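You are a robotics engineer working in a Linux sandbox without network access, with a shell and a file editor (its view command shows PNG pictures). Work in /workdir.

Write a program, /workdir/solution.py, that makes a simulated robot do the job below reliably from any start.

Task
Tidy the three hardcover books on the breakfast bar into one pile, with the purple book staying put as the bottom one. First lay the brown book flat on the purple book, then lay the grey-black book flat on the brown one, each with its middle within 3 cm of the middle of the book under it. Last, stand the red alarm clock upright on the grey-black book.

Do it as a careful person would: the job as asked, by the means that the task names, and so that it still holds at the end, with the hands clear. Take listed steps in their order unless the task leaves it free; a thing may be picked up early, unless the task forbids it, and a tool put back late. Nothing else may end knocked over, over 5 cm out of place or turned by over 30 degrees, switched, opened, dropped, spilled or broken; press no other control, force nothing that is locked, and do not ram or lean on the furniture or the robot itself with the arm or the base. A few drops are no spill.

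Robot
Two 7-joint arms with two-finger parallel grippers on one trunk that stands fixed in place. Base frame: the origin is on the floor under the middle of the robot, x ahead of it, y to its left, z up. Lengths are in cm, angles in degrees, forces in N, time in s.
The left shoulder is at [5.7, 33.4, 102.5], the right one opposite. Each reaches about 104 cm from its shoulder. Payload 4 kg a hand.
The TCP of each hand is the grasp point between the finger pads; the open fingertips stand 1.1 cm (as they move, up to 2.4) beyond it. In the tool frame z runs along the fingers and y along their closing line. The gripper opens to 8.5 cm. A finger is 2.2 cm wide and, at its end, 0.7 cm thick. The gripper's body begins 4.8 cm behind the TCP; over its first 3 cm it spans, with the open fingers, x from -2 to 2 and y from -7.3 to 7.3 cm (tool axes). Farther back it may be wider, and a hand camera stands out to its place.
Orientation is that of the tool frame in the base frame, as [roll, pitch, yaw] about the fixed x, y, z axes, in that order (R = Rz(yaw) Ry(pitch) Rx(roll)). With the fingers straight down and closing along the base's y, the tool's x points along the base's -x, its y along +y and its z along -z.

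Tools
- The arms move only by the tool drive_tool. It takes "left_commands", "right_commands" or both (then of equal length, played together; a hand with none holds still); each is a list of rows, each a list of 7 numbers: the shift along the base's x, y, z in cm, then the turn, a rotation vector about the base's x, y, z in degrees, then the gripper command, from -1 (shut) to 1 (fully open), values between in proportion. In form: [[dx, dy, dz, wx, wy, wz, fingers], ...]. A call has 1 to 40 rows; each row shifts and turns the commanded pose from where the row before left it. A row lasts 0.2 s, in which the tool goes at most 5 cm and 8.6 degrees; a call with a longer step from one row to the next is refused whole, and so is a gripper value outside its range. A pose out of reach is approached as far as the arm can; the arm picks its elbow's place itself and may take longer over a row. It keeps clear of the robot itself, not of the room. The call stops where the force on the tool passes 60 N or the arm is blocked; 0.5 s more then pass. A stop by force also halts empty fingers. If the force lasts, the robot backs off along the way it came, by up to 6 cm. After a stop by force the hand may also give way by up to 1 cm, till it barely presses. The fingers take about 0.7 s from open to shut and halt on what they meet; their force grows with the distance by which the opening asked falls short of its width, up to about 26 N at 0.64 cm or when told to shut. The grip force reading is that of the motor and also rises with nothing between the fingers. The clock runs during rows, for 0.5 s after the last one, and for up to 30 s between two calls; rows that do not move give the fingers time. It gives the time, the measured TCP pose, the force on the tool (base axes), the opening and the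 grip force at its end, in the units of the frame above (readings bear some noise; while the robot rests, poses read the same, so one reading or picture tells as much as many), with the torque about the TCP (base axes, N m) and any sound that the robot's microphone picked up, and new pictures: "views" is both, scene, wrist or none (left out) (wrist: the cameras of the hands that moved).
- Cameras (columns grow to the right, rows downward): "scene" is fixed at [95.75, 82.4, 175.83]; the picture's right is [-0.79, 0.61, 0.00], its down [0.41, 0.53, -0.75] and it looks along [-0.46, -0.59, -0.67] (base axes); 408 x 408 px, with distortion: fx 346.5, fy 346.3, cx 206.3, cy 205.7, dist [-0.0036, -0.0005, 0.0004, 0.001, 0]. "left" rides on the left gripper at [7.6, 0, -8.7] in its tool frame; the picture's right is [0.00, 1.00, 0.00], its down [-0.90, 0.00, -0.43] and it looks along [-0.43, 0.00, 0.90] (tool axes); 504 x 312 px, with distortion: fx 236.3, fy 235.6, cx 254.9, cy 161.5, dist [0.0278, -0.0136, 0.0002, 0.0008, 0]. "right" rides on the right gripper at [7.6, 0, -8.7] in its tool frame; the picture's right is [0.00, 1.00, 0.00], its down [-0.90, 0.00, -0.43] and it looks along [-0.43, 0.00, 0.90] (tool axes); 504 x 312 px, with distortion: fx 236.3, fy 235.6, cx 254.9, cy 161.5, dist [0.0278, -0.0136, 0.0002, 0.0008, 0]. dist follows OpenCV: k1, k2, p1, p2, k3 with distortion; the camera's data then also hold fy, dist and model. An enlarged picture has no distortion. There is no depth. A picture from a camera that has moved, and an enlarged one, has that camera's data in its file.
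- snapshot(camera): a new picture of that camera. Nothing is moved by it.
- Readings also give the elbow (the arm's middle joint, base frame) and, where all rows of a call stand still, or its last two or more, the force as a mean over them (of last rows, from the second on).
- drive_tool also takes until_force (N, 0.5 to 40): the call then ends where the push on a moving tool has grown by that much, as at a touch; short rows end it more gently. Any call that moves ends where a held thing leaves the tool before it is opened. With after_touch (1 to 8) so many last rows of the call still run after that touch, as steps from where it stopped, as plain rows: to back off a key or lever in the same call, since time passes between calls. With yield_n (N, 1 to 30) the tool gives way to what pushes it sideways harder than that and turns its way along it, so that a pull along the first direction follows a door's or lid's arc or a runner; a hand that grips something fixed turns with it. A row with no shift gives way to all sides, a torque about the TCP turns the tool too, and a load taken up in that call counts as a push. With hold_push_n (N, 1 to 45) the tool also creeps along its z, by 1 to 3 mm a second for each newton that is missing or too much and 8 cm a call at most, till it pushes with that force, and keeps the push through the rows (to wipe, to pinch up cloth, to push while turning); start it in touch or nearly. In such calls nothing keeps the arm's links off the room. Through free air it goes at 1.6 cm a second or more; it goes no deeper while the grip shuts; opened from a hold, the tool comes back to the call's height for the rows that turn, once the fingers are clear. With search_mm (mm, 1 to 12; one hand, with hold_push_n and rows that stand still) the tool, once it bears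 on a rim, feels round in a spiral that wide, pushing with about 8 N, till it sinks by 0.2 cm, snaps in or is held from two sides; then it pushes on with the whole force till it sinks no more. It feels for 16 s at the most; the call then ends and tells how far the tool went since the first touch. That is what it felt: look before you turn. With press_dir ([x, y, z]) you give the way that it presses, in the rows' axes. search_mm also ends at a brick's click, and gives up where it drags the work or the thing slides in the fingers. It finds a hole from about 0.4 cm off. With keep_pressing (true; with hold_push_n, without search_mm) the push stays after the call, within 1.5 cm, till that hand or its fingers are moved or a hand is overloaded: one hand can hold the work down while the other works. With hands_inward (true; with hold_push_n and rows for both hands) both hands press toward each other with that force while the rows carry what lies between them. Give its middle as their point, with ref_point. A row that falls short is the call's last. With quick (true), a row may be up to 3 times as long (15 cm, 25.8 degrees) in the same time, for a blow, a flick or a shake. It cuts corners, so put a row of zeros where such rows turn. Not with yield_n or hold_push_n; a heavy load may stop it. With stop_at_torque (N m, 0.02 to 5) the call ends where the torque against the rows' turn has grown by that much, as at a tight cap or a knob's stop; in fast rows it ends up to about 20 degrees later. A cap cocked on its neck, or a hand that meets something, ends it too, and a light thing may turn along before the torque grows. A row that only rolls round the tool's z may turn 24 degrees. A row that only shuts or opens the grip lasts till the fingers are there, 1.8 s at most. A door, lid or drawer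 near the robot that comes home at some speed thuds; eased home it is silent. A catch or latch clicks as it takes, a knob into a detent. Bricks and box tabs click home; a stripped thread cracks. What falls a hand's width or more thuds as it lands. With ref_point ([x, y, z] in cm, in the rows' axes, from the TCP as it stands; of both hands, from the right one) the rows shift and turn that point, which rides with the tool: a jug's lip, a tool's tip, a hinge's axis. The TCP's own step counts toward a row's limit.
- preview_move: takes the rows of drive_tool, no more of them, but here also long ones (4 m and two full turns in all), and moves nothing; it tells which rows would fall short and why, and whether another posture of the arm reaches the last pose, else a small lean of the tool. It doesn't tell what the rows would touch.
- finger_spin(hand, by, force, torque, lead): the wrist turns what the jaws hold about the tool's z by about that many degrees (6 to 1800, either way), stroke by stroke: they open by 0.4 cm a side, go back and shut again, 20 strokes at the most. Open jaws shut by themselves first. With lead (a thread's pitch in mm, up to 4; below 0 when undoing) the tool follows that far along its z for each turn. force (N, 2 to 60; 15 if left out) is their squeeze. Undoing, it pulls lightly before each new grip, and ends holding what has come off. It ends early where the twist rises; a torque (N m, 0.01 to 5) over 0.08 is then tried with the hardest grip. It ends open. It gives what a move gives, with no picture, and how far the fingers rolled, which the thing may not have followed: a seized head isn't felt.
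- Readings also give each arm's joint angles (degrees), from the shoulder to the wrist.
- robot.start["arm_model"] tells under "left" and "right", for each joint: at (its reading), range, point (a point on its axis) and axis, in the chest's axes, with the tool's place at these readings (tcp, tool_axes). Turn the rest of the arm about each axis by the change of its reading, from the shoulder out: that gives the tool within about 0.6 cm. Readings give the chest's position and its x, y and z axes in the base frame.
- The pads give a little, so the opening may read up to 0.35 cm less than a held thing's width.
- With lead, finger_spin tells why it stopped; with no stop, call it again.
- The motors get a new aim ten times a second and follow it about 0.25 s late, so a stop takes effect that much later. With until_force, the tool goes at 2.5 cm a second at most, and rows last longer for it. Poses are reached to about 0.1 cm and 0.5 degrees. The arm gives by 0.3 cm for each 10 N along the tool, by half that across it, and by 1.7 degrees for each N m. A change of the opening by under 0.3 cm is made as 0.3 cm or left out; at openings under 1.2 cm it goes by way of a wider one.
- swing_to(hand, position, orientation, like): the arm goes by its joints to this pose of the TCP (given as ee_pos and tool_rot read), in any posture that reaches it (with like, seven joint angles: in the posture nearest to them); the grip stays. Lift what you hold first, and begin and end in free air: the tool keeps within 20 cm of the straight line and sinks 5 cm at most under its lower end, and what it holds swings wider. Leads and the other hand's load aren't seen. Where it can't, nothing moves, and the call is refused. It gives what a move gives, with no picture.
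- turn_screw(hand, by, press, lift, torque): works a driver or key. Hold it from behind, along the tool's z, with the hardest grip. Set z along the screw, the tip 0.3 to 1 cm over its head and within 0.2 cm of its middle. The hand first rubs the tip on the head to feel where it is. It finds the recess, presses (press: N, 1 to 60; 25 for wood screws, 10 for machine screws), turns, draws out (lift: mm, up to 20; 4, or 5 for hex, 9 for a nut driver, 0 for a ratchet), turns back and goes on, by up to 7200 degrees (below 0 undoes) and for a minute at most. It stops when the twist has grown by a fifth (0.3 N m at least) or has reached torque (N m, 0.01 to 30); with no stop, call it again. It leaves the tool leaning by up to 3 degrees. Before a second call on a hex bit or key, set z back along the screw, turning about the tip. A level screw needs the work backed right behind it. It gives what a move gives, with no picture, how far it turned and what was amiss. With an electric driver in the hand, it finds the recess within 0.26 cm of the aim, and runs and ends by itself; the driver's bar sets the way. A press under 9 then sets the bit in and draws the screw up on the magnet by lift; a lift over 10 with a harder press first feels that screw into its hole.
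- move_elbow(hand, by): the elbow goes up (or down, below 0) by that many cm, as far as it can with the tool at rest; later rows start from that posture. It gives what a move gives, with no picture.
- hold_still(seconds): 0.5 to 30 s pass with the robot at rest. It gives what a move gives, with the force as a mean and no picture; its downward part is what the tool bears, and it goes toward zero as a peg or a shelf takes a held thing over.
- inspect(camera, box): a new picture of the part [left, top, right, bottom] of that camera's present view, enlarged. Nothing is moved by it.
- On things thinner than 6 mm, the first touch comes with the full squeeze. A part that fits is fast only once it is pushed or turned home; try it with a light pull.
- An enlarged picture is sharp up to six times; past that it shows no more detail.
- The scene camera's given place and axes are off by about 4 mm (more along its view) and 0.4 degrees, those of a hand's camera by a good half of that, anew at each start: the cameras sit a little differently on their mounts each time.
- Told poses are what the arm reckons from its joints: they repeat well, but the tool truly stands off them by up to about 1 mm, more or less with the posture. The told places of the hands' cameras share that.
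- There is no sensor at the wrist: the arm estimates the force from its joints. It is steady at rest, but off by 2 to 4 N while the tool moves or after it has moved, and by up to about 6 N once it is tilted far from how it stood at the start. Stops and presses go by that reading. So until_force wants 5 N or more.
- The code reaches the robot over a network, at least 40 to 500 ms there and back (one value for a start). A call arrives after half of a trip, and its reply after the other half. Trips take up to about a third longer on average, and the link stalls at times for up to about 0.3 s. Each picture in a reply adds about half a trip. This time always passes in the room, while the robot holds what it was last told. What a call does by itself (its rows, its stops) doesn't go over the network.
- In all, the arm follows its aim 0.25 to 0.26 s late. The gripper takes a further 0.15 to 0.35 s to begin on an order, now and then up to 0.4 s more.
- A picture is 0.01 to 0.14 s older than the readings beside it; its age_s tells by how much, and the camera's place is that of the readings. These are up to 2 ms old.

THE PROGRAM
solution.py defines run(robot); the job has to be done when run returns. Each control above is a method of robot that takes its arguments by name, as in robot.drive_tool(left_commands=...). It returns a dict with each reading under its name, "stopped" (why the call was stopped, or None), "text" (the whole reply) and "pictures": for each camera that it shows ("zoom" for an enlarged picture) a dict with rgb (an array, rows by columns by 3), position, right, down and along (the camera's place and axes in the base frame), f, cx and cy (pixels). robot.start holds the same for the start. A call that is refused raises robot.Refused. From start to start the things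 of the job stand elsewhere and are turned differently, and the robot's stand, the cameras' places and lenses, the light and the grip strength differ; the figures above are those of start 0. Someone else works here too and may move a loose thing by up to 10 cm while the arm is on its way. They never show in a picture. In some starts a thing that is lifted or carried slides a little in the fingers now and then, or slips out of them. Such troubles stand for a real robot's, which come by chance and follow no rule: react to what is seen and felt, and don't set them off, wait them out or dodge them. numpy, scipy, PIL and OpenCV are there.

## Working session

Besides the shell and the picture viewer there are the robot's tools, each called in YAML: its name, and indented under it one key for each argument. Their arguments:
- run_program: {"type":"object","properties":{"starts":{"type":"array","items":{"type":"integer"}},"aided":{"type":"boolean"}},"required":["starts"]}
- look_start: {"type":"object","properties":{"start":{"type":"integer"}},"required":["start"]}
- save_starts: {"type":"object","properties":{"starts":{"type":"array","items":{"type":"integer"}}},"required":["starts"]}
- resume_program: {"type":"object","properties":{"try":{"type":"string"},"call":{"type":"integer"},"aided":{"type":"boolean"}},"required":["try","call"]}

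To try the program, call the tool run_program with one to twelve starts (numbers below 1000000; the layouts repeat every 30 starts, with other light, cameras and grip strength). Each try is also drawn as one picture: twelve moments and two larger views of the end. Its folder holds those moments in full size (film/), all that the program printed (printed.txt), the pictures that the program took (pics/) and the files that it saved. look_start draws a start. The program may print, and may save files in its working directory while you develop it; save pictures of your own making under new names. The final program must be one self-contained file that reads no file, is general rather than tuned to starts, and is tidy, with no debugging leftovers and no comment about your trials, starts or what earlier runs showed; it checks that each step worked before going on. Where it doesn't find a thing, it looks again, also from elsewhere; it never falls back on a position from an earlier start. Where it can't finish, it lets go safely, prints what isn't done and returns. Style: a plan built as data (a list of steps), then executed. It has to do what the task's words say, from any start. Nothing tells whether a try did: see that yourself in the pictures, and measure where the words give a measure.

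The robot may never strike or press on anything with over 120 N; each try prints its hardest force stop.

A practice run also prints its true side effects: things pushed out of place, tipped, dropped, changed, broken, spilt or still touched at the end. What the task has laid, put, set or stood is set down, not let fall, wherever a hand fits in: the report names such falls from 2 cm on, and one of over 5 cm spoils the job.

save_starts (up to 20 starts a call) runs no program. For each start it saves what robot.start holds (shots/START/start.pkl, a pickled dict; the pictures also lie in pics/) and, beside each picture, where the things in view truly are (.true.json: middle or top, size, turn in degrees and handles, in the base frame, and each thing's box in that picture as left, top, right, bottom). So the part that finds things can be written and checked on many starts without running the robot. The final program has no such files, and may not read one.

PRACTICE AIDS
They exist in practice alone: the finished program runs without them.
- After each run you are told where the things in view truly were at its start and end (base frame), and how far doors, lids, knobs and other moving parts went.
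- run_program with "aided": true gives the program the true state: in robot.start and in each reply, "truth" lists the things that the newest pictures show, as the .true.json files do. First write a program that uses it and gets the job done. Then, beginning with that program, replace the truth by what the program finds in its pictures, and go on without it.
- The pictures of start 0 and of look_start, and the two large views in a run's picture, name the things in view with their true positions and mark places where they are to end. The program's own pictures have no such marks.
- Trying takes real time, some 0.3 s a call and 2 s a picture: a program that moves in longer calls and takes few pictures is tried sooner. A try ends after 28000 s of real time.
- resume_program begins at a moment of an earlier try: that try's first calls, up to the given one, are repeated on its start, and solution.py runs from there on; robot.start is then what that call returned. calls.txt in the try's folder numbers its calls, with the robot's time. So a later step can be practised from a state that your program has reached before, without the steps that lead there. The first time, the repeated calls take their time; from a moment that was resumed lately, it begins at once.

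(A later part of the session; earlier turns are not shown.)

```bash
cd /workdir && cat dev/build.sh && wc -l src/*.py && cat src/a_facts.py src/c_motion.py
```

```text
#!/bin/sh
cd /workdir
if [ "$1" = final ]; then cat src/*.py > solution.py; else cat src/*.py dev/z_log.py > solution.py; fi
python3 -m py_compile solution.py && wc -l solution.py
  126 src/a_facts.py
  285 src/b_vision.py
  232 src/c_motion.py
  141 src/d_scene.py
  434 src/e_skills.py
   49 src/f_plan.py
 1267 total
"""Pile up the three books on the breakfast bar and stand the alarm clock on top.

The books are wider than the jaws, so a level hand takes each by the spine where
it overhangs the bar, lays it on the pile with the lower finger still in front
of the book below, and two fingertips then push it home.  The other hand looks
on from above.  The clock is carried with one finger through its handle.  After
every step both hands look at the bar again, and the first step of the plan
that does not hold yet is done next.

Lengths are in cm and angles in degrees, in the robot's base frame.
"""
from dataclasses import dataclass, replace
from typing import Callable

import cv2
import numpy as np
from scipy.optimize import least_squares, minimize
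from scipy.spatial.transform import Rotation

# ---------------------------------------------------------------- the things

BAR_TOP = 91.5
BOOK_SIZE = {                    # spine to fore-edge, along the spine, thickness
    "purple": (15.5, 22.8, 2.9),
    "brown": (15.0, 22.0, 3.4),
    "grey-black": (13.6, 20.0, 3.2),
}
CLOCK_RADIUS = 4.9
CLOCK_MIDDLE = 6.45              # height of the dial's middle over the feet
CLOCK_HANDLE = 15.2              # height of the handle's crossbar
CLOCK_LEAN = 4.0                 # at rest it leans so far toward its dial
CLOCK_HEIGHT = 15.5
CLOCK_HALF = np.array([5.2, 3.2, CLOCK_HEIGHT / 2])
UP = np.array([0.0, 0.0, 1.0])


class Trouble(Exception):
    """A step did not go as meant."""


def heading(angle):
    """The level unit vector at this angle from the base's x."""
    return np.array([np.cos(np.radians(angle)), np.sin(np.radians(angle)), 0.0])


def level_axes(yaw):
    """The base's axes turned about the upright."""
    return np.column_stack([heading(yaw), heading(yaw + 90), UP])


def wrap(angle, period=360.0):
    return (angle + period / 2) % period - period / 2


@dataclass
class Book:
    """A book; `top` is the middle of its upper cover, `yaw` points from spine to fore-edge."""
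    name: str
    top: np.ndarray
    yaw: float = 0.0

    @property
    def size(self):
        return np.array(BOOK_SIZE[self.name])

    @property
    def axes(self):
        return level_axes(self.yaw)

    def at(self, points):
        """Points given in the book's own axes, from `top`, in the base frame."""
        return self.top + np.asarray(points, float) @ self.axes.T

    def corners(self, grow=0.0):
        half = self.size / 2 + grow
        return self.at([[x * half[0], y * half[1], z] for z in (0, -self.size[2])
                        for x, y in ((-1, -1), (1, -1), (1, 1), (-1, 1))])

    def outline(self):
        """Points all round the upper cover."""
        corners = self.corners()[:4]
        return np.linspace(corners, np.roll(corners, 1, 0), 40).reshape(-1, 3)


@dataclass
class Clock:
    """The clock; `foot` lies under its middle, `yaw` runs along its dial, `match` tells how well it fits the views."""
    foot: np.ndarray
    yaw: float
    match: float = 0.0
    upright: bool = True

    @property
    def axes(self):
        return level_axes(self.yaw)

    @property
    def lean(self):
        """How far the clock's lean takes it sideways for each cm of height."""
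        return np.sin(np.radians(CLOCK_LEAN)) * heading(self.yaw - 90)

    @property
    def handle(self):
        """The middle of the handle's crossbar."""
        return self.foot + CLOCK_HANDLE * UP + (CLOCK_HANDLE - CLOCK_MIDDLE) * self.lean

    def corners(self):
        return self.foot + np.array([[x * CLOCK_HALF[0], y * CLOCK_HALF[1], z] for x in (-1, 1) for y in (-1, 1)
                                     for z in (0, CLOCK_HEIGHT - 2)]) @ self.axes.T

    def distance(self, points):
        """From the nearest of these points to the box round the clock; below 0 inside it."""
        beyond = np.abs((points - self.foot - CLOCK_HALF[2] * UP) @ self.axes) - CLOCK_HALF
        return (np.linalg.norm(np.maximum(beyond, 0), axis=-1) + np.minimum(beyond.max(-1), 0)).min()


@dataclass
class Edge:
    """The bar's front: a point of it and the direction that leads onto the bar."""
    point: np.ndarray
    yaw: float

    def inside(self, points):
        return (np.asarray(points) - self.point) @ heading(self.yaw)




# ---------------------------------------------------------------- moving

SIDE = {"left": 1, "right": -1}
OTHER = {"left": "right", "right": "left"}
SHOULDER = {hand: np.array([5.7, 33.4 * side, 102.5]) for hand, side in SIDE.items()}
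WRIST_BACK = 31.0                # from the TCP to the wrist's middle
EASY_REACH = (36.0, 64.0)        # from the shoulder to the wrist
SHOULDER_BERTH = 11.5            # from the wrist to the plumb line of the other shoulder
LIFTING_REACH = 72.0             # from the shoulder to the hand's middle; farther out a book is too heavy
EASY_POSTURE = [20, 15, 0, 65, 10, 75, -18]      # elbow up, wrist unrolled
EASY_LEEWAY = [35, 30, 25, 45, 45, 45, 45]
FULL_GAP = 8.5
FINGER_HALF = 1.1                # half a finger's width


@dataclass
class Pose:
    """A pose of the TCP."""
    point: np.ndarray
    axes: np.ndarray

    def shifted(self, by):
        return Pose(self.point + by, self.axes)

    def back(self, distance):
        return self.shifted(-distance * self.axes[:, 2])

    def at_height(self, z):
        return self.shifted((z - self.point[2]) * UP)

    def turned(self, angle, pivot):
        """Turned about the plumb line through a point."""
        spin = level_axes(angle)
        return Pose(pivot + spin @ (self.point - pivot), spin @ self.axes)

    def toward(self, other, share):
        shift, turn = difference(self, other)
        spin = Rotation.from_rotvec(share * turn, degrees=True).as_matrix()
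        return Pose(self.point + share * shift, spin @ self.axes)

    @property
    def azimuth(self):
        return np.degrees(np.arctan2(self.axes[1, 2], self.axes[0, 2]))


def pointing(azimuth, dip, roll=0.0):
    """Tool axes with the fingers dipping this far below level; at roll 0 the camera is on top."""
    return Rotation.from_euler("ZYZ", [azimuth, 90 + dip, 180 + roll], degrees=True).as_matrix()


def tip_ahead(gap):
    """How far the fingertips stand beyond the TCP at this opening."""
    return np.interp(gap, [0, 3.4, 5.5, FULL_GAP], [2.4, 2.2, 1.9, 1.1])


def hand_points(pose, gap):
    """Points on the outside of a hand's fingers, their linkage and its camera."""
    rings = [(FINGER_HALF, gap / 2, tip_ahead(gap)), (FINGER_HALF, gap / 2 + 0.7, tip_ahead(gap)),
             (FINGER_HALF, gap / 2 + 1.3, -1.0), (1.5, gap / 2 + 3.0, -3.0), (2.0, 7.3, -6.0), (2.0, 3.5, -6.0)]
    local = [[a * x, b * y, z] for x, y, z in rings for a in (-1, 1) for b in (-1, 1)]
    local += [[x, y, z] for x in (5.6, 9.6) for y in (-2.3, 2.3) for z in (-7.0, -11.0)]
    return pose.point + np.array(local) @ pose.axes.T


def strain(hand, pose):
    """By how much a pose lies outside the arm's easy reach, or crowds the other arm."""
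    wrist = pose.back(WRIST_BACK).point
    span, berth = np.linalg.norm(wrist - SHOULDER[hand]), np.linalg.norm((wrist - SHOULDER[OTHER[hand]])[:2])
    return max(0.0, EASY_REACH[0] - span, span - EASY_REACH[1], SHOULDER_BERTH - berth)


def overreach(hand, pose):
    """By how much a hand is too far out to lift a book."""
    return max(0.0, np.linalg.norm((pose.back(WRIST_BACK / 2).point - SHOULDER[hand])[:2]) - LIFTING_REACH)


def refuge(hand, post):
    """A pose back from a post, where an arm has room to swing."""
    return post.shifted([-12, 8 * SIDE[hand], 3])


def difference(start, end):
    """The shift and the rotation vector from one pose to another."""
    return end.point - start.point, Rotation.from_matrix(end.axes @ start.axes.T).as_rotvec(degrees=True)


class Arms:
    """The two arms, driven from pose to pose."""

    def __init__(self, robot):
        self.robot = robot
        self.reading = robot.start
        self.aim = {hand: self.pose(hand) for hand in SIDE}
        self.opening = {hand: FULL_GAP for hand in SIDE}
        self.gains = {}

    def pose(self, hand):
        axes = Rotation.from_euler("xyz", self.reading[hand + "_tool_rot"], degrees=True).as_matrix()
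        return Pose(np.array(self.reading[hand + "_ee_pos"], float), axes)

    def gap(self, hand):
        return self.reading[hand + "_finger_gap"]

    def view(self, hand):
        picture = self.robot.snapshot(camera=hand)["pictures"][hand]
        return View(picture, self.gap(hand), self.gains.setdefault(hand, white_balance(picture)))

    def outlines(self, hand):
        """The corners of boxes round a hand, its wrist and its forearm."""
        pose, cube = self.pose(hand), np.array(list(np.ndindex(2, 2, 2))) * 11.0 - 5.5
        palm, wrist = pose.back(12).point, pose.back(WRIST_BACK).point
        return [np.vstack([hand_points(pose, self.gap(hand)), palm + cube]), np.vstack([palm + cube, wrist + cube]),
                np.vstack([wrist + cube, self.reading[hand + "_elbow"] + cube])]

    def play(self, steps, **options):
        """Play each hand's rows together, in as many calls as they need."""
        count = max(map(len, steps.values()))
        rows = {hand: [[*map(float, step), float(2 * self.opening[hand] / FULL_GAP - 1)]
                       for step in own + [np.zeros(6)] * (count - len(own))] for hand, own in steps.items()}
        for first in range(0, count, 40):
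            self.reading = self.robot.drive_tool(
                **{hand + "_commands": own[first:first + 40] for hand, own in rows.items()}, **options)
            if self.reading["stopped"]:
                return

    def is_at(self, hand, pose):
        shift, turn = map(np.linalg.norm, difference(self.pose(hand), pose))
        return shift < 0.8 and turn < 4 and not self.reading["stopped"]

    def follow(self, paths, step=4.0, **options):
        """Take each hand through its poses; tell whether all arrived without a stop."""
        steps = {}
        for hand, path in paths.items():
            steps[hand] = []
            for start, end in zip([self.aim[hand], *path], path):
                shift, turn = difference(start, end)
                count = int(max(np.linalg.norm(shift) / step, np.linalg.norm(turn) / min(8.0, 3 * step))) + 1
                steps[hand] += [np.r_[shift, turn] / count] * count
        self.play(steps, **options)
        if not self.reading["stopped"] and not all(self.is_at(hand, path[-1]) for hand, path in paths.items()):
            self.play({hand: [np.zeros(6)] * 8 for hand in paths})
        for hand, path in paths.items():
            self.aim[hand] = path[-1] if self.is_at(hand, path[-1]) else self.pose(hand)
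        return all(self.aim[hand] is path[-1] for hand, path in paths.items())

    def move(self, hand, *path, step=4.0):
        """Go from pose to pose; where the arm falls behind with nothing in its way, go on more slowly."""
        for pose in path:
            if self.follow({hand: [pose]}, step):
                continue
            stop, force = self.reading["stopped"], np.linalg.norm(self.reading[hand + "_ft_force"])
            if stop and "left the tool" in stop:
                raise Trouble(f"the {hand} hand has lost what it held")
            lagged = (not stop or "blocked" in stop) and force < 14
            if not (lagged and self.follow({hand: [pose]}, step / 3)):
                raise Trouble(f"the {hand} hand did not get where it was sent")

    def feel(self, hand, pose, force, step=0.5):
        """Go slowly to a pose or to the first touch; tell whether the way was free."""
        start = self.aim[hand]
        if self.follow({hand: [pose]}, step, until_force=force):
            return True
        if "row's line" in (self.reading["stopped"] or ""):
            way = pose.point - start.point
            self.aim[hand] = start.toward(pose, (self.pose(hand).point - start.point) @ way / (way @ way))
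        return False

    def bear_on(self, hand, pose, force):
        """Go slowly toward a pose, up to a touch that the hand can't get past; tell whether there is one."""
        way = pose.point - self.aim[hand].point
        way /= max(np.linalg.norm(way), 0.1)
        for _ in range(8):
            if self.feel(hand, pose, force, 0.3):
                break
            touch = self.aim[hand]
            self.feel(hand, touch.shifted(way), force, 0.3)
            if (self.pose(hand).point - touch.point) @ way < 0.35:
                self.follow({hand: [touch]})
                return True
        return False

    def set_down(self, hand, depth, force):
        """Lower what a hand holds, by `depth` at most; tell whether something bears it."""
        return self.bear_on(hand, self.aim[hand].shifted(-depth * UP), force)

    def open_to(self, hand, gap):
        if gap != self.opening[hand]:
            self.opening[hand] = gap
            self.play({hand: [np.zeros(6)] * 4})

    def swing(self, hand, pose):
        """Go by the joints to a pose in free air, into the posture that leaves every joint room."""
        angles = Rotation.from_matrix(pose.axes).as_euler("xyz", degrees=True)
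        try:
            self.reading = self.robot.swing_to(hand=hand, position=pose.point.tolist(), orientation=angles.tolist(),
                                               like=EASY_POSTURE)
        except self.robot.Refused:
            return False
        self.aim[hand] = self.pose(hand)
        return True

    def unroll(self, hand):
        """Bring the camera to the front by half a roll away from the wrist's limit."""
        model, pose = self.robot.start["arm_model"][hand], self.aim[hand]
        sense = np.sign(np.dot(model["axis"][6], model["tool_axes"][2]) * self.reading[hand + "_joint angles"][6])
        rolls = Rotation.from_euler("z", [[-90 * sense], [-180 * sense]], degrees=True).as_matrix()
        self.follow({hand: [Pose(pose.point, pose.axes @ roll) for roll in rolls]})

    def face_forward(self, hand, post):
        """Turn a hand whose camera is at the back, on its way to a post."""
        if self.aim[hand].axes[0, 0] < -0.5 and not self.swing(hand, refuge(hand, post)):
            self.unroll(hand)

    def is_at_ease(self, hand):
        return bool((np.abs(np.subtract(self.reading[hand + "_joint angles"], EASY_POSTURE)) < EASY_LEEWAY).all())

    def ease(self, hand, post):
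        """Bring an arm into its easy posture, well back from the things on the bar, and the hand to a post."""
        self.follow({hand: [refuge(hand, post)]})
        self.swing(hand, refuge(hand, post))
        self.follow({hand: [post]})

    def take_posts(self, posts):
        """Bring both hands, open, to poses over the bar's front."""
        self.aim = {hand: self.pose(hand) for hand in SIDE}
        self.opening = {hand: FULL_GAP for hand in SIDE}
        self.follow({hand: [post] for hand, post in posts.items()})
        for hand, post in posts.items():
            if self.aim[hand] is not post:
                self.ease(hand, post)
```

```bash
cd /workdir && cat src/e_skills.py src/f_plan.py
```

```text
# ---------------------------------------------------------------- handling the books

BAR_CLEARANCE = 0.55             # kept between the lower fingertip and the bar's front
PILE_CLEARANCE = 0.8             # and between it and the spine of the book below
OVERHANG = 4.0                   # of the spine beyond the bar, for a full grip
FULL_DEPTH = 3.4                 # how far the fingers then reach onto the covers
LEAST_DEPTH = 0.7
JAW_PLAY = 2.6                   # how much wider than a book the jaws open
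STANDOFF = 8.0                   # from where a level hand goes straight for its grip
MOST_STRAIN = 4.5                # of a level hand at the spine
LINKAGE_DROP = 7.3               # how far the lower finger's linkage hangs under a level hand
LINKAGE_BACK = 3.3               # and how far behind the fingertip it begins
HOVER = 2.0                      # between a carried book and the pile
LIFT_STAGE = 3.0                 # a book rises by so much at most before the grip is checked again
INSET = 3.0                      # how much farther in than its place on the pile a book may hover
PUSH, DRAW = 1, -1
STROKES = [(FULL_GAP, aside) for aside in (0, -2, 2, -4, 4)] + [(0.0, aside) for aside in (0, -3, 3, -6, 6, -8.5, 8.5)]


def spine_grip(hand, book, edge, skew):
    """The level pose that takes the spine with the lower fingertip clear of the bar, and the grip's depth."""
    width, _, thickness = book.size
    azimuth = book.yaw + skew
    spine = book.at([-width / 2, 0, -thickness / 2])
    room = -edge.inside(spine) - BAR_CLEARANCE - FINGER_HALF * abs(np.sin(np.radians(azimuth - edge.yaw)))
    depth = min(room, FULL_DEPTH)
    tip = spine + depth / 2 * (heading(book.yaw) + heading(azimuth))
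    return Pose(tip, pointing(azimuth, 0, 90 * SIDE[hand])).back(tip_ahead(thickness)), depth


def laying_pose(grip, book, base, edge, turn=0.0):
    """The hand's pose that lays a held book on another, as far on as the lower finger and its linkage allow."""
    centred = grip.turned(base.yaw + turn - book.yaw, book.top).shifted(base.top - book.top)
    centred = centred.at_height(base.top[2] + book.size[2] / 2)
    tip = centred.back(-tip_ahead(book.size[2])).point
    short = ((tip - base.top) @ heading(base.yaw) + base.size[0] / 2 + PILE_CLEARANCE
             + FINGER_HALF * abs(np.sin(np.radians(centred.azimuth - base.yaw))))
    if tip[2] - LINKAGE_DROP < BAR_TOP:
        short = max(short, min(edge.inside(tip) - LINKAGE_BACK, base.size[0] / 2 - 1.3))
    return centred.shifted(-short * heading(base.yaw))


def way_to_pile(book, base, edge):
    """The shift along the bar's edge that brings a book next to the pile without touching it."""
    along = heading(edge.yaw + 90)
    along *= np.sign((base.top - book.top) @ along)
    return max(0.0, (base.corners() @ along).min() - (book.corners() @ along).max() - 1.5) * along


def lifting_pose(hand, grip, book, base, edge):
    """Where a gripped book is lifted: where it lies or, if it is too heavy there, squared and nearer to the pile."""
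    if overreach(hand, grip) and SIDE[hand] * (book.yaw - edge.yaw) > 2:
        grip, book = grip.turned(edge.yaw - book.yaw, book.top).back(0.4), replace(book, yaw=edge.yaw)
    way = way_to_pile(book, base, edge)
    return grip.shifted(way * min(1.0, min(1.4 * overreach(hand, grip), 4.0) / max(np.linalg.norm(way), 0.1)))


def choose_grip(hand, book, base, edge):
    """The effort and the skew to the book of the grip that reaches both the book and the pile most easily."""
    def effort(skew):
        grip, _ = spine_grip(hand, book, edge, skew)
        return (2 * strain(hand, grip) + 2 * strain(hand, grip.back(STANDOFF))
                + 2 * overreach(hand, lifting_pose(hand, grip, book, base, edge))
                + strain(hand, laying_pose(grip, book, base, edge)) + 0.2 * abs(skew))

    return min((effort(skew), skew) for skew in range(-30, 31, 5))


def choose_stroke(scene, book, shift):
    """Hand, opening and poses of the easiest stroke that pushes a book or draws it, clear of the clock."""
    way = shift / np.linalg.norm(shift)
    across = np.cross(UP, way)
    half, breadth = book.size[[0, 1] if abs(way @ heading(book.yaw)) > 0.7 else [1, 0]] / 2
    outline = book.outline() - book.top
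    height = max(other.top[2] for other in scene.books.values()) + 6

    def stroke(sense, dip, gap, aside):
        axes = pointing(np.degrees(np.arctan2(sense * way[1], sense * way[0])), dip)
        corner = tip_ahead(gap) * axes[:, 2] + sense * FINGER_HALF * axes[:, 0]
        contact = 1.2 * UP if sense == PUSH else 1.7 * (UP + way / np.tan(np.radians(dip)))
        middle = Pose(book.top + aside * across - contact - corner, axes)
        start = middle.shifted(((outline[np.abs(outline @ across - aside) < gap / 2 + 1.5] @ way).min() - 1.3) * way)
        above = start.at_height(height)
        return above.back(10).shifted([-8 * abs(way[1]), 0, 0]), above, start, middle.shifted(shift - half * way)

    def room(*manner):
        return min(scene.clock.distance(hand_points(pose, manner[2])) for pose in stroke(*manner))

    def cost(choice):
        hand, (sense, dip, gap, aside) = choice
        poses = stroke(sense, dip, gap, aside)
        stretch = max(strain(hand, pose) for pose in poses)
        own_side = SIDE[hand] * (poses[2].back(WRIST_BACK).point[1] - scene.books["purple"].top[1] / 2)
        return (0.3 * stretch + 3 * max(0.0, stretch - 7) - 0.05 * min(own_side, 30)
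                + 0.03 * abs(dip - (50 if sense == PUSH else 70)) + (sense == DRAW)
                + 5 * abs(aside) / breadth + 3 * (gap == 0) + 15 * max(0.0, 1.2 - room(sense, dip, gap, aside)))

    manners = [(sense, dip, gap, aside) for sense in (PUSH, DRAW) if sense * way @ heading(scene.edge.yaw) > -0.5
               for dip in range(40 if sense == PUSH else 55, 71, 5)
               for gap, aside in STROKES if abs(aside) + gap / 2 < breadth - 0.5]
    hand, manner = min(((hand, manner) for hand in SIDE for manner in manners), key=cost)
    if room(*manner) < 0:
        raise Trouble(f"the clock is in the way of the {book.name} book")
    return hand, manner[2], stroke(*manner)


def slide_book(scene, name, shift):
    """Slide a book with the fingertips."""
    arms = scene.arms
    hand, gap, (near, above, start, end) = choose_stroke(scene, scene.books[name], shift)
    arms.move(OTHER[hand], scene.side_post(OTHER[hand]))
    arms.opening[hand] = gap
    arms.move(hand, near, above)
    if arms.feel(hand, start, 6):
        arms.feel(hand, end, 18)
    clear = arms.aim[hand].shifted(-0.7 * shift / np.linalg.norm(shift))
    arms.move(hand, clear, clear.at_height(above.point[2]))


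def holds_book(arms, hand, name):
    """Whether the fingers lie flat on both covers; a book that droops wedges them apart."""
    return -0.5 < arms.gap(hand) - BOOK_SIZE[name][2] < 0.15


def take_book(scene, hand, name, skew):
    """Close a level hand on the spine, after drawing the book out far enough for a full grip."""
    arms, thickness = scene.arms, BOOK_SIZE[name][2]
    grip, _ = spine_grip(hand, scene.books[name], scene.edge, skew)
    arms.opening[hand] = thickness + JAW_PLAY
    arms.move(hand, grip.back(STANDOFF))
    for _ in range(7):
        if not scene.update_book([arms.view(OTHER[hand])], name):
            raise Trouble(f"the {name} book is not seen where it lay")
        book = scene.books[name]
        grip, depth = spine_grip(hand, book, scene.edge, skew)
        if depth < LEAST_DEPTH or strain(hand, grip) > MOST_STRAIN:
            raise Trouble(f"the spine of the {name} book is no longer within reach")
        to_go = grip.point - arms.aim[hand].point
        if np.linalg.norm(np.cross(to_go, grip.axes[:, 2])) > 1.5:
            arms.move(hand, arms.aim[hand].back(3), grip.back(STANDOFF))
            continue
        if np.linalg.norm(to_go) > 4.5:
            arms.move(hand, grip.back(4))
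            continue
        if arms.bear_on(hand, grip, 7):
            arms.move(hand, arms.aim[hand].back(BAR_CLEARANCE))
        arms.open_to(hand, 0)
        if not holds_book(arms, hand, name):
            raise Trouble(f"the fingers missed the {name} book")
        lacking = OVERHANG + scene.edge.inside(book.at([-book.size[0] / 2, 0, 0]))
        if lacking < 0.7 and np.linalg.norm(arms.aim[hand].point - grip.point) < 2.2:
            return
        arms.move(hand, arms.aim[hand].shifted(-lacking * heading(scene.edge.yaw) + 0.15 * UP), step=0.7)
        arms.open_to(hand, thickness + JAW_PLAY)
    raise Trouble(f"no full grip on the {name} book")


def carry(scene, hand, name, *path):
    """Move the level hand that holds a book, and the book's reckoned place with it; tell whether the grip holds."""
    arms, book = scene.arms, scene.books[name]
    start, end = arms.aim[hand], path[-1]
    arms.move(hand, *path, step=1.5)
    scene.books[name] = replace(book, top=end.point + end.axes @ start.axes.T @ (book.top - start.point),
                                yaw=book.yaw + end.azimuth - start.azimuth)
    return holds_book(arms, hand, name)


def aim_book(scene, hand, name, under):
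    """See how a book sits in the hand and where the pile is; give the hand's pose over the pile."""
    grip, view = scene.arms.aim[hand], scene.arms.view(OTHER[hand])
    book = scene.books[name] = track_book([view], scene.books[name], (4, 5), 20) or scene.books[name]
    scene.update_book([view], under)
    choices = {turn: laying_pose(grip, book, scene.books[under], scene.edge, turn) for turn in range(-30, 31, 5)}
    return choices[min(choices, key=lambda turn: strain(hand, choices[turn]) + 0.25 * abs(turn))].shifted(HOVER * UP)


def bring_book(scene, hand, name, under):
    """Lift a held book and carry it, with its middle kept over the bar, till it hovers over the other."""
    slipped = Trouble(f"the {name} book has slipped in the fingers")
    length, thickness = BOOK_SIZE[name][1:]
    grip = scene.arms.aim[hand]
    nearer = lifting_pose(hand, grip, scene.books[name], scene.books[under], scene.edge)
    lifted = nearer.at_height(scene.books[under].top[2] + thickness / 2 + HOVER)
    dragged = [grip.shifted(0.8 * UP), nearer.shifted(1.5 * UP)] if overreach(hand, grip) else []
    heights = np.linspace(grip.point[2], lifted.point[2], int((lifted.point[2] - grip.point[2]) / LIFT_STAGE) + 2)
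    if not all(carry(scene, hand, name, pose) for pose in dragged + [nearer.at_height(z) for z in heights[1:]]):
        raise slipped
    hover, inward = aim_book(scene, hand, name, under), heading(scene.edge.yaw)
    abreast = hover.shifted(min((lifted.point - hover.point) @ inward, INSET) * inward)
    distance = np.linalg.norm(abreast.point - lifted.point)
    overlapping = lifted.toward(abreast, max(0.0, 1 - (length - 2) / distance))
    if not carry(scene, hand, name, overlapping):
        carry(scene, hand, name, lifted)
        raise slipped
    path = [abreast, hover]
    for _ in range(4):
        if not carry(scene, hand, name, *path):
            raise slipped
        path = [aim_book(scene, hand, name, under)]
        if np.linalg.norm(path[0].point - scene.arms.aim[hand].point) < 0.8:
            return
    raise Trouble(f"the {name} book does not come to rest over the {under} book")


def lay_book(scene, name, under):
    """Carry a book by its spine onto another, or first slide it to where a hand can take it."""
    arms, book, base, edge = scene.arms, scene.books[name], scene.books[under], scene.edge
    hand = "right" if book.top[1] > base.top[1] else "left"      # the nearer arm has no room for a level hand
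    effort, skew = choose_grip(hand, book, base, edge)
    grip, depth = spine_grip(hand, book, edge, skew)
    way = way_to_pile(book, base, edge)
    apart = np.linalg.norm(way) > 4
    askew = abs(book.yaw - edge.yaw) > 20 or strain(hand, grip) > MOST_STRAIN - 0.5 and not apart
    if depth < LEAST_DEPTH + 0.1 or askew:
        lacking = OVERHANG - 1.0 + edge.inside(book.top) - book.size[0] / 2
        return slide_book(scene, name, -np.copysign(max(abs(lacking), 0.5), lacking) * heading(edge.yaw))
    if effort > 6.0 and apart:
        return slide_book(scene, name, way * (1 - 1.0 / np.linalg.norm(way)))

    arms.move(OTHER[hand], scene.post(OTHER[hand], 0.6 * SIDE[hand] * (base.top - book.top)[1]))
    take_book(scene, hand, name, skew)
    bring_book(scene, hand, name, under)
    if not arms.set_down(hand, HOVER + 0.7, 8):
        raise Trouble(f"nothing bears the {name} book")
    arms.open_to(hand, book.size[2] + JAW_PLAY)
    arms.move(hand, arms.aim[hand].back(6), step=2.0)


def book_offset(scene, name, under):
    """From a book's middle to that of the book under it, level."""
    return (scene.books[under].top - scene.books[name].top) * [1, 1, 0]


def book_is_on(scene, name, under):
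    return over(scene.books[name].top, scene.books[under])


def book_is_centred(scene, name, under):
    """A book that is still free is centred closely; one that bears a load is left if it is well within the 3 cm."""
    loaded = scene.is_covered(name) or over(scene.clock.foot, scene.books[name])
    return np.linalg.norm(book_offset(scene, name, under)) < (2.4 if loaded else 1.4)


def centre_book(scene, name, under):
    """Slide a book over the one under it, along whichever side it is farther off; one that overhangs it goes first."""
    if scene.is_covered(name) and not book_is_centred(scene, PILE[-1], name):
        name, under = PILE[-1], name
    offset, yaw = book_offset(scene, name, under), scene.books[under].yaw
    way = max((heading(yaw), heading(yaw + 90)), key=lambda way: abs(offset @ way))
    slide_book(scene, name, (offset @ way) * way)


# ---------------------------------------------------------------- handling the clock

HOOK_DIP = 18.0
HOOK_GAP = 1.8
HOOK_DEPTH = 1.7                 # how far the lower finger reaches through the handle


def hook_pose(hand, handle, azimuth):
    """The pose with the lower finger through the clock's handle and the upper one over it."""
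    axes = pointing(azimuth, HOOK_DIP, 90 * SIDE[hand])
    return Pose(handle + 0.1 * UP, axes).back(tip_ahead(HOOK_GAP) - HOOK_DEPTH)


def pinch_pose(handle, azimuth, dip):
    """The pose with a fingertip on either side of the handle's middle, from where the clock hangs plumb."""
    return Pose(handle - 0.4 * UP, pointing(azimuth, dip)).back(1.7)


def outward_turn(hand, azimuth):
    """By how much a hand points to its own side, which brings its wrist toward the other arm."""
    return max(0.0, SIDE[hand] * azimuth - 20)


def hook_choices(clock):
    """Cost, hand and azimuth of each way to put a finger squarely enough through the handle."""
    return [(strain(hand, hook_pose(hand, clock.handle + 5 * UP, azimuth)) + 0.08 * abs(askew)
             + 0.01 * abs(azimuth) + 0.1 * outward_turn(hand, azimuth), hand, azimuth)
            for hand in SIDE for side in (-90, 90) for askew in range(-20, 21, 5)
            for azimuth in [wrap(clock.yaw + side + askew)] if abs(azimuth) < 110]


def see_clock_still(scene, views):
    """Find the clock more exactly with the newest view added; that view has to show it where it stood."""
    before = scene.clock
    if not scene.update_clock(views[-1:]) or np.linalg.norm(scene.clock.foot - before.foot) > 2.0:
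        raise Trouble("the clock is not seen where it stood")
    if len(views) > 1:
        scene.update_clock(views)


def take_handle(arms, hand, pose):
    arms.move(hand, pose, step=1.0)
    arms.open_to(hand, 0)
    if not holds_handle(arms, hand):
        raise Trouble("the fingers missed the clock's handle")


def holds_handle(arms, hand):
    return 0.12 < arms.gap(hand) < 0.9


def choose_turn(scene):
    """Hand, dip, first and last azimuth and draw toward the robot of the turn that best leads to a hook."""
    clock, inward = scene.clock, heading(scene.edge.yaw)
    books = np.vstack([book.outline() for book in scene.books.values()])
    draws = [draw for draw in range(7) if draw == 0
             or np.linalg.norm((books - clock.foot + draw * inward)[:, :2], axis=1).min() > CLOCK_HALF[0] + 2]
    azimuths = range(-70, 71, 10)
    hooking = {(end, draw): min(hook_choices(Clock(clock.foot - draw * inward, end)))[0]
               for end in azimuths for draw in draws}

    def best_turn(hand, dip):
        def effort(azimuth, draw=0):
            pose = pinch_pose(clock.handle - draw * inward, azimuth, dip)
            return strain(hand, pose) + 0.1 * outward_turn(hand, azimuth)

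        starts = {start: effort(start) + 0.04 * askew for start in azimuths
                  for askew in [abs(wrap(start - clock.yaw, 180))] if askew < 50}
        ends = {(end, draw): effort(end, draw) + 2 * hook + 0.3 * draw for (end, draw), hook in hooking.items()}
        return min((starts[start] + ends[end, draw] + 0.01 * abs(end - start) + 0.03 * abs(dip - 50),
                    hand, dip, start, end, draw) for start in starts for end, draw in ends)

    return min(best_turn(hand, dip) for hand in SIDE for dip in (20, 30, 40, 50))[1:]


def turn_clock(scene, _under):
    """Pinch the handle and turn the clock, nearer if it stands far out, so that a finger can go through the handle."""
    arms = scene.arms
    if not scene.clock.upright:
        raise Trouble("the clock has fallen over")
    hand, dip, start, end, draw = choose_turn(scene)
    arms.move(OTHER[hand], scene.side_post(OTHER[hand]))
    for standoff in (13, 5):
        arms.move(hand, pinch_pose(scene.clock.handle, start, dip).back(standoff))
        see_clock_still(scene, [arms.view(hand)])
    taken = pinch_pose(scene.clock.handle, start, dip)
    turned = pinch_pose(scene.clock.handle - draw * heading(scene.edge.yaw), end, dip)
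    take_handle(arms, hand, taken)
    turn = [taken.toward(turned, share).shifted(0.8 * UP) for share in np.linspace(0, 1, 8)]
    if not arms.follow({hand: turn + [turned]}, 2.0):
        raise Trouble("the clock was not turned all the way")
    arms.open_to(hand, FULL_GAP)
    arms.move(hand, turned.back(7), step=2.0)


def hook_clock(scene, hand, azimuth):
    """Come up to the clock, looking again on the way, put a finger through its handle and shut the hand."""
    arms = scene.arms
    arms.move(hand, pinch_pose(scene.clock.handle, azimuth, 40).back(13))
    views = [arms.view(hand)]
    see_clock_still(scene, views)
    _, _, azimuth = min(choice for choice in hook_choices(scene.clock) if choice[1] == hand)
    arms.opening[hand] = HOOK_GAP
    for standoff in (12, 4):
        arms.move(hand, hook_pose(hand, scene.clock.handle, azimuth).back(standoff))
        views.append(arms.view(hand))
        see_clock_still(scene, views)
    hook = hook_pose(hand, scene.clock.handle, azimuth)
    arms.move(hand, hook.back(3.5))
    take_handle(arms, hand, hook)


def unhook_clock(scene, hand):
    """Open the hand and draw it out of the handle; if the clock comes along, put it back and try a flatter way."""
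    arms, rest, stood = scene.arms, scene.arms.aim[hand], scene.clock
    arms.open_to(hand, HOOK_GAP)
    for flatter in (0.3, 1.6, 2.2):
        arms.move(hand, rest.back(4.5).shifted(-flatter * UP), step=0.7)
        if scene.update_clock([arms.view(hand)]) and np.linalg.norm(scene.clock.foot - stood.foot) < 2.2:
            return
        scene.clock = stood
        arms.move(hand, rest, step=0.7)
    raise Trouble("the clock does not come off the finger")


def stand_clock(scene, under):
    """Carry the clock onto the top book with a finger through its handle."""
    arms = scene.arms
    _, hand, azimuth = min(hook_choices(scene.clock))
    arms.move(OTHER[hand], scene.side_post(OTHER[hand]))
    hook_clock(scene, hand, azimuth)

    hook, goal = arms.aim[hand], scene.books[under].top
    turned = min(range(-70, 71, 5), key=lambda end: strain(hand, hook_pose(hand, goal + CLOCK_HANDLE * UP, end))
                 + 0.1 * outward_turn(hand, end) + 0.02 * abs(end - hook.azimuth))
    stood = Clock(goal, scene.clock.yaw + turned - hook.azimuth)
    rocking = CLOCK_HANDLE * stood.lean - 0.15 * UP       # it hangs plumb, and takes up its lean once it bears
    above = hook_pose(hand, stood.handle - rocking + 1.3 * UP, turned)
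    lifted = hook.at_height(above.point[2])
    arms.move(hand, lifted, above, step=1.5)
    if not holds_handle(arms, hand):
        raise Trouble("the clock has slipped from the fingers")
    taken, scene.clock = scene.clock, stood
    scene.update_book([arms.view(OTHER[hand])], under, behind=arms.outlines(hand))
    if np.linalg.norm(scene.books[under].top - goal) > 2.0 or not arms.set_down(hand, 2.4, 5):
        scene.clock = taken
        arms.move(hand, above, lifted, step=1.5)
        raise Trouble(f"the {under} book is not under the clock")
    arms.move(hand, arms.aim[hand].shifted(rocking), step=0.4)
    unhook_clock(scene, hand)


def clock_is_on(scene, under):
    return scene.clock.upright and over(scene.clock.foot, scene.books[under], 3.0)


def clock_is_ready(scene, under):
    return clock_is_on(scene, under) or scene.clock.upright and min(hook_choices(scene.clock))[0] < 3.0


def make_ready(scene):
    """Bring both arms into their easy posture."""
    for hand in SIDE:
        if not scene.arms.is_at_ease(hand):
            scene.arms.ease(hand, scene.post(hand))


def stand_back(scene):
    """Set down whatever is held, let go, and draw both hands back to where they are free."""
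    arms = scene.arms
    for hand in SIDE:
        if arms.opening[hand] == 0 and arms.gap(hand) > 0.12:
            arms.set_down(hand, 12, 7)
            arms.open_to(hand, HOOK_GAP if holds_handle(arms, hand) else min(arms.gap(hand) + JAW_PLAY, FULL_GAP))
        pose = arms.aim[hand]
        if abs(pose.axes[2, 2]) < 0.2:
            if arms.follow({hand: [pose.back(max(scene.edge.inside(pose.point) + 10.5, 0))]}, 2.0):
                arms.follow({hand: [scene.post(hand)]})
        elif pose.point[2] < LOOKOUT_HEIGHT - 1:
            arms.follow({hand: [pose.back(8), pose.back(8).shifted(5 * UP)]}, 2.0)


# ---------------------------------------------------------------- the plan

@dataclass
class Step:
    """What a step is called, the skill that does it, the check that it holds, and the books that both are given."""
    words: str
    do: Callable
    is_done: Callable
    things: tuple


PLAN = [
    Step("lay the brown book on the purple book", lay_book, book_is_on, ("brown", "purple")),
    Step("centre the brown book on the purple book", centre_book, book_is_centred, ("brown", "purple")),
    Step("lay the grey-black book on the brown book", lay_book, book_is_on, ("grey-black", "brown")),
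    Step("centre the grey-black book on the brown book", centre_book, book_is_centred, ("grey-black", "brown")),
    Step("turn the alarm clock's handle toward a hand", turn_clock, clock_is_ready, ("grey-black",)),
    Step("stand the alarm clock on the grey-black book", stand_clock, clock_is_on, ("grey-black",)),
]
MOST_ROUNDS = 22
MOST_TROUBLES = 5                # in a row


def run(robot):
    """Look, do the first step of the plan that does not hold yet, and look again, until all of them hold."""
    scene = Scene(Arms(robot))
    left_to_do, troubles = PLAN, 0
    for rounds_left in range(MOST_ROUNDS, -1, -1):
        try:
            scene.survey()
            left_to_do = [step for step in PLAN if not step.is_done(scene, *step.things)]
            if not left_to_do or not rounds_left or troubles >= MOST_TROUBLES:
                break
            print("Next:", left_to_do[0].words)
            make_ready(scene)
            left_to_do[0].do(scene, *left_to_do[0].things)
            troubles = 0
        except (Trouble, robot.Refused) as trouble:
            print("Trouble:", trouble)
            troubles += 1
        stand_back(scene)
        if troubles > MOST_TROUBLES:
            break
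    for step in left_to_do:
        print("Not done:", step.words)
    if not left_to_do:
        print("Done: the books are piled and the clock stands on them.")
```

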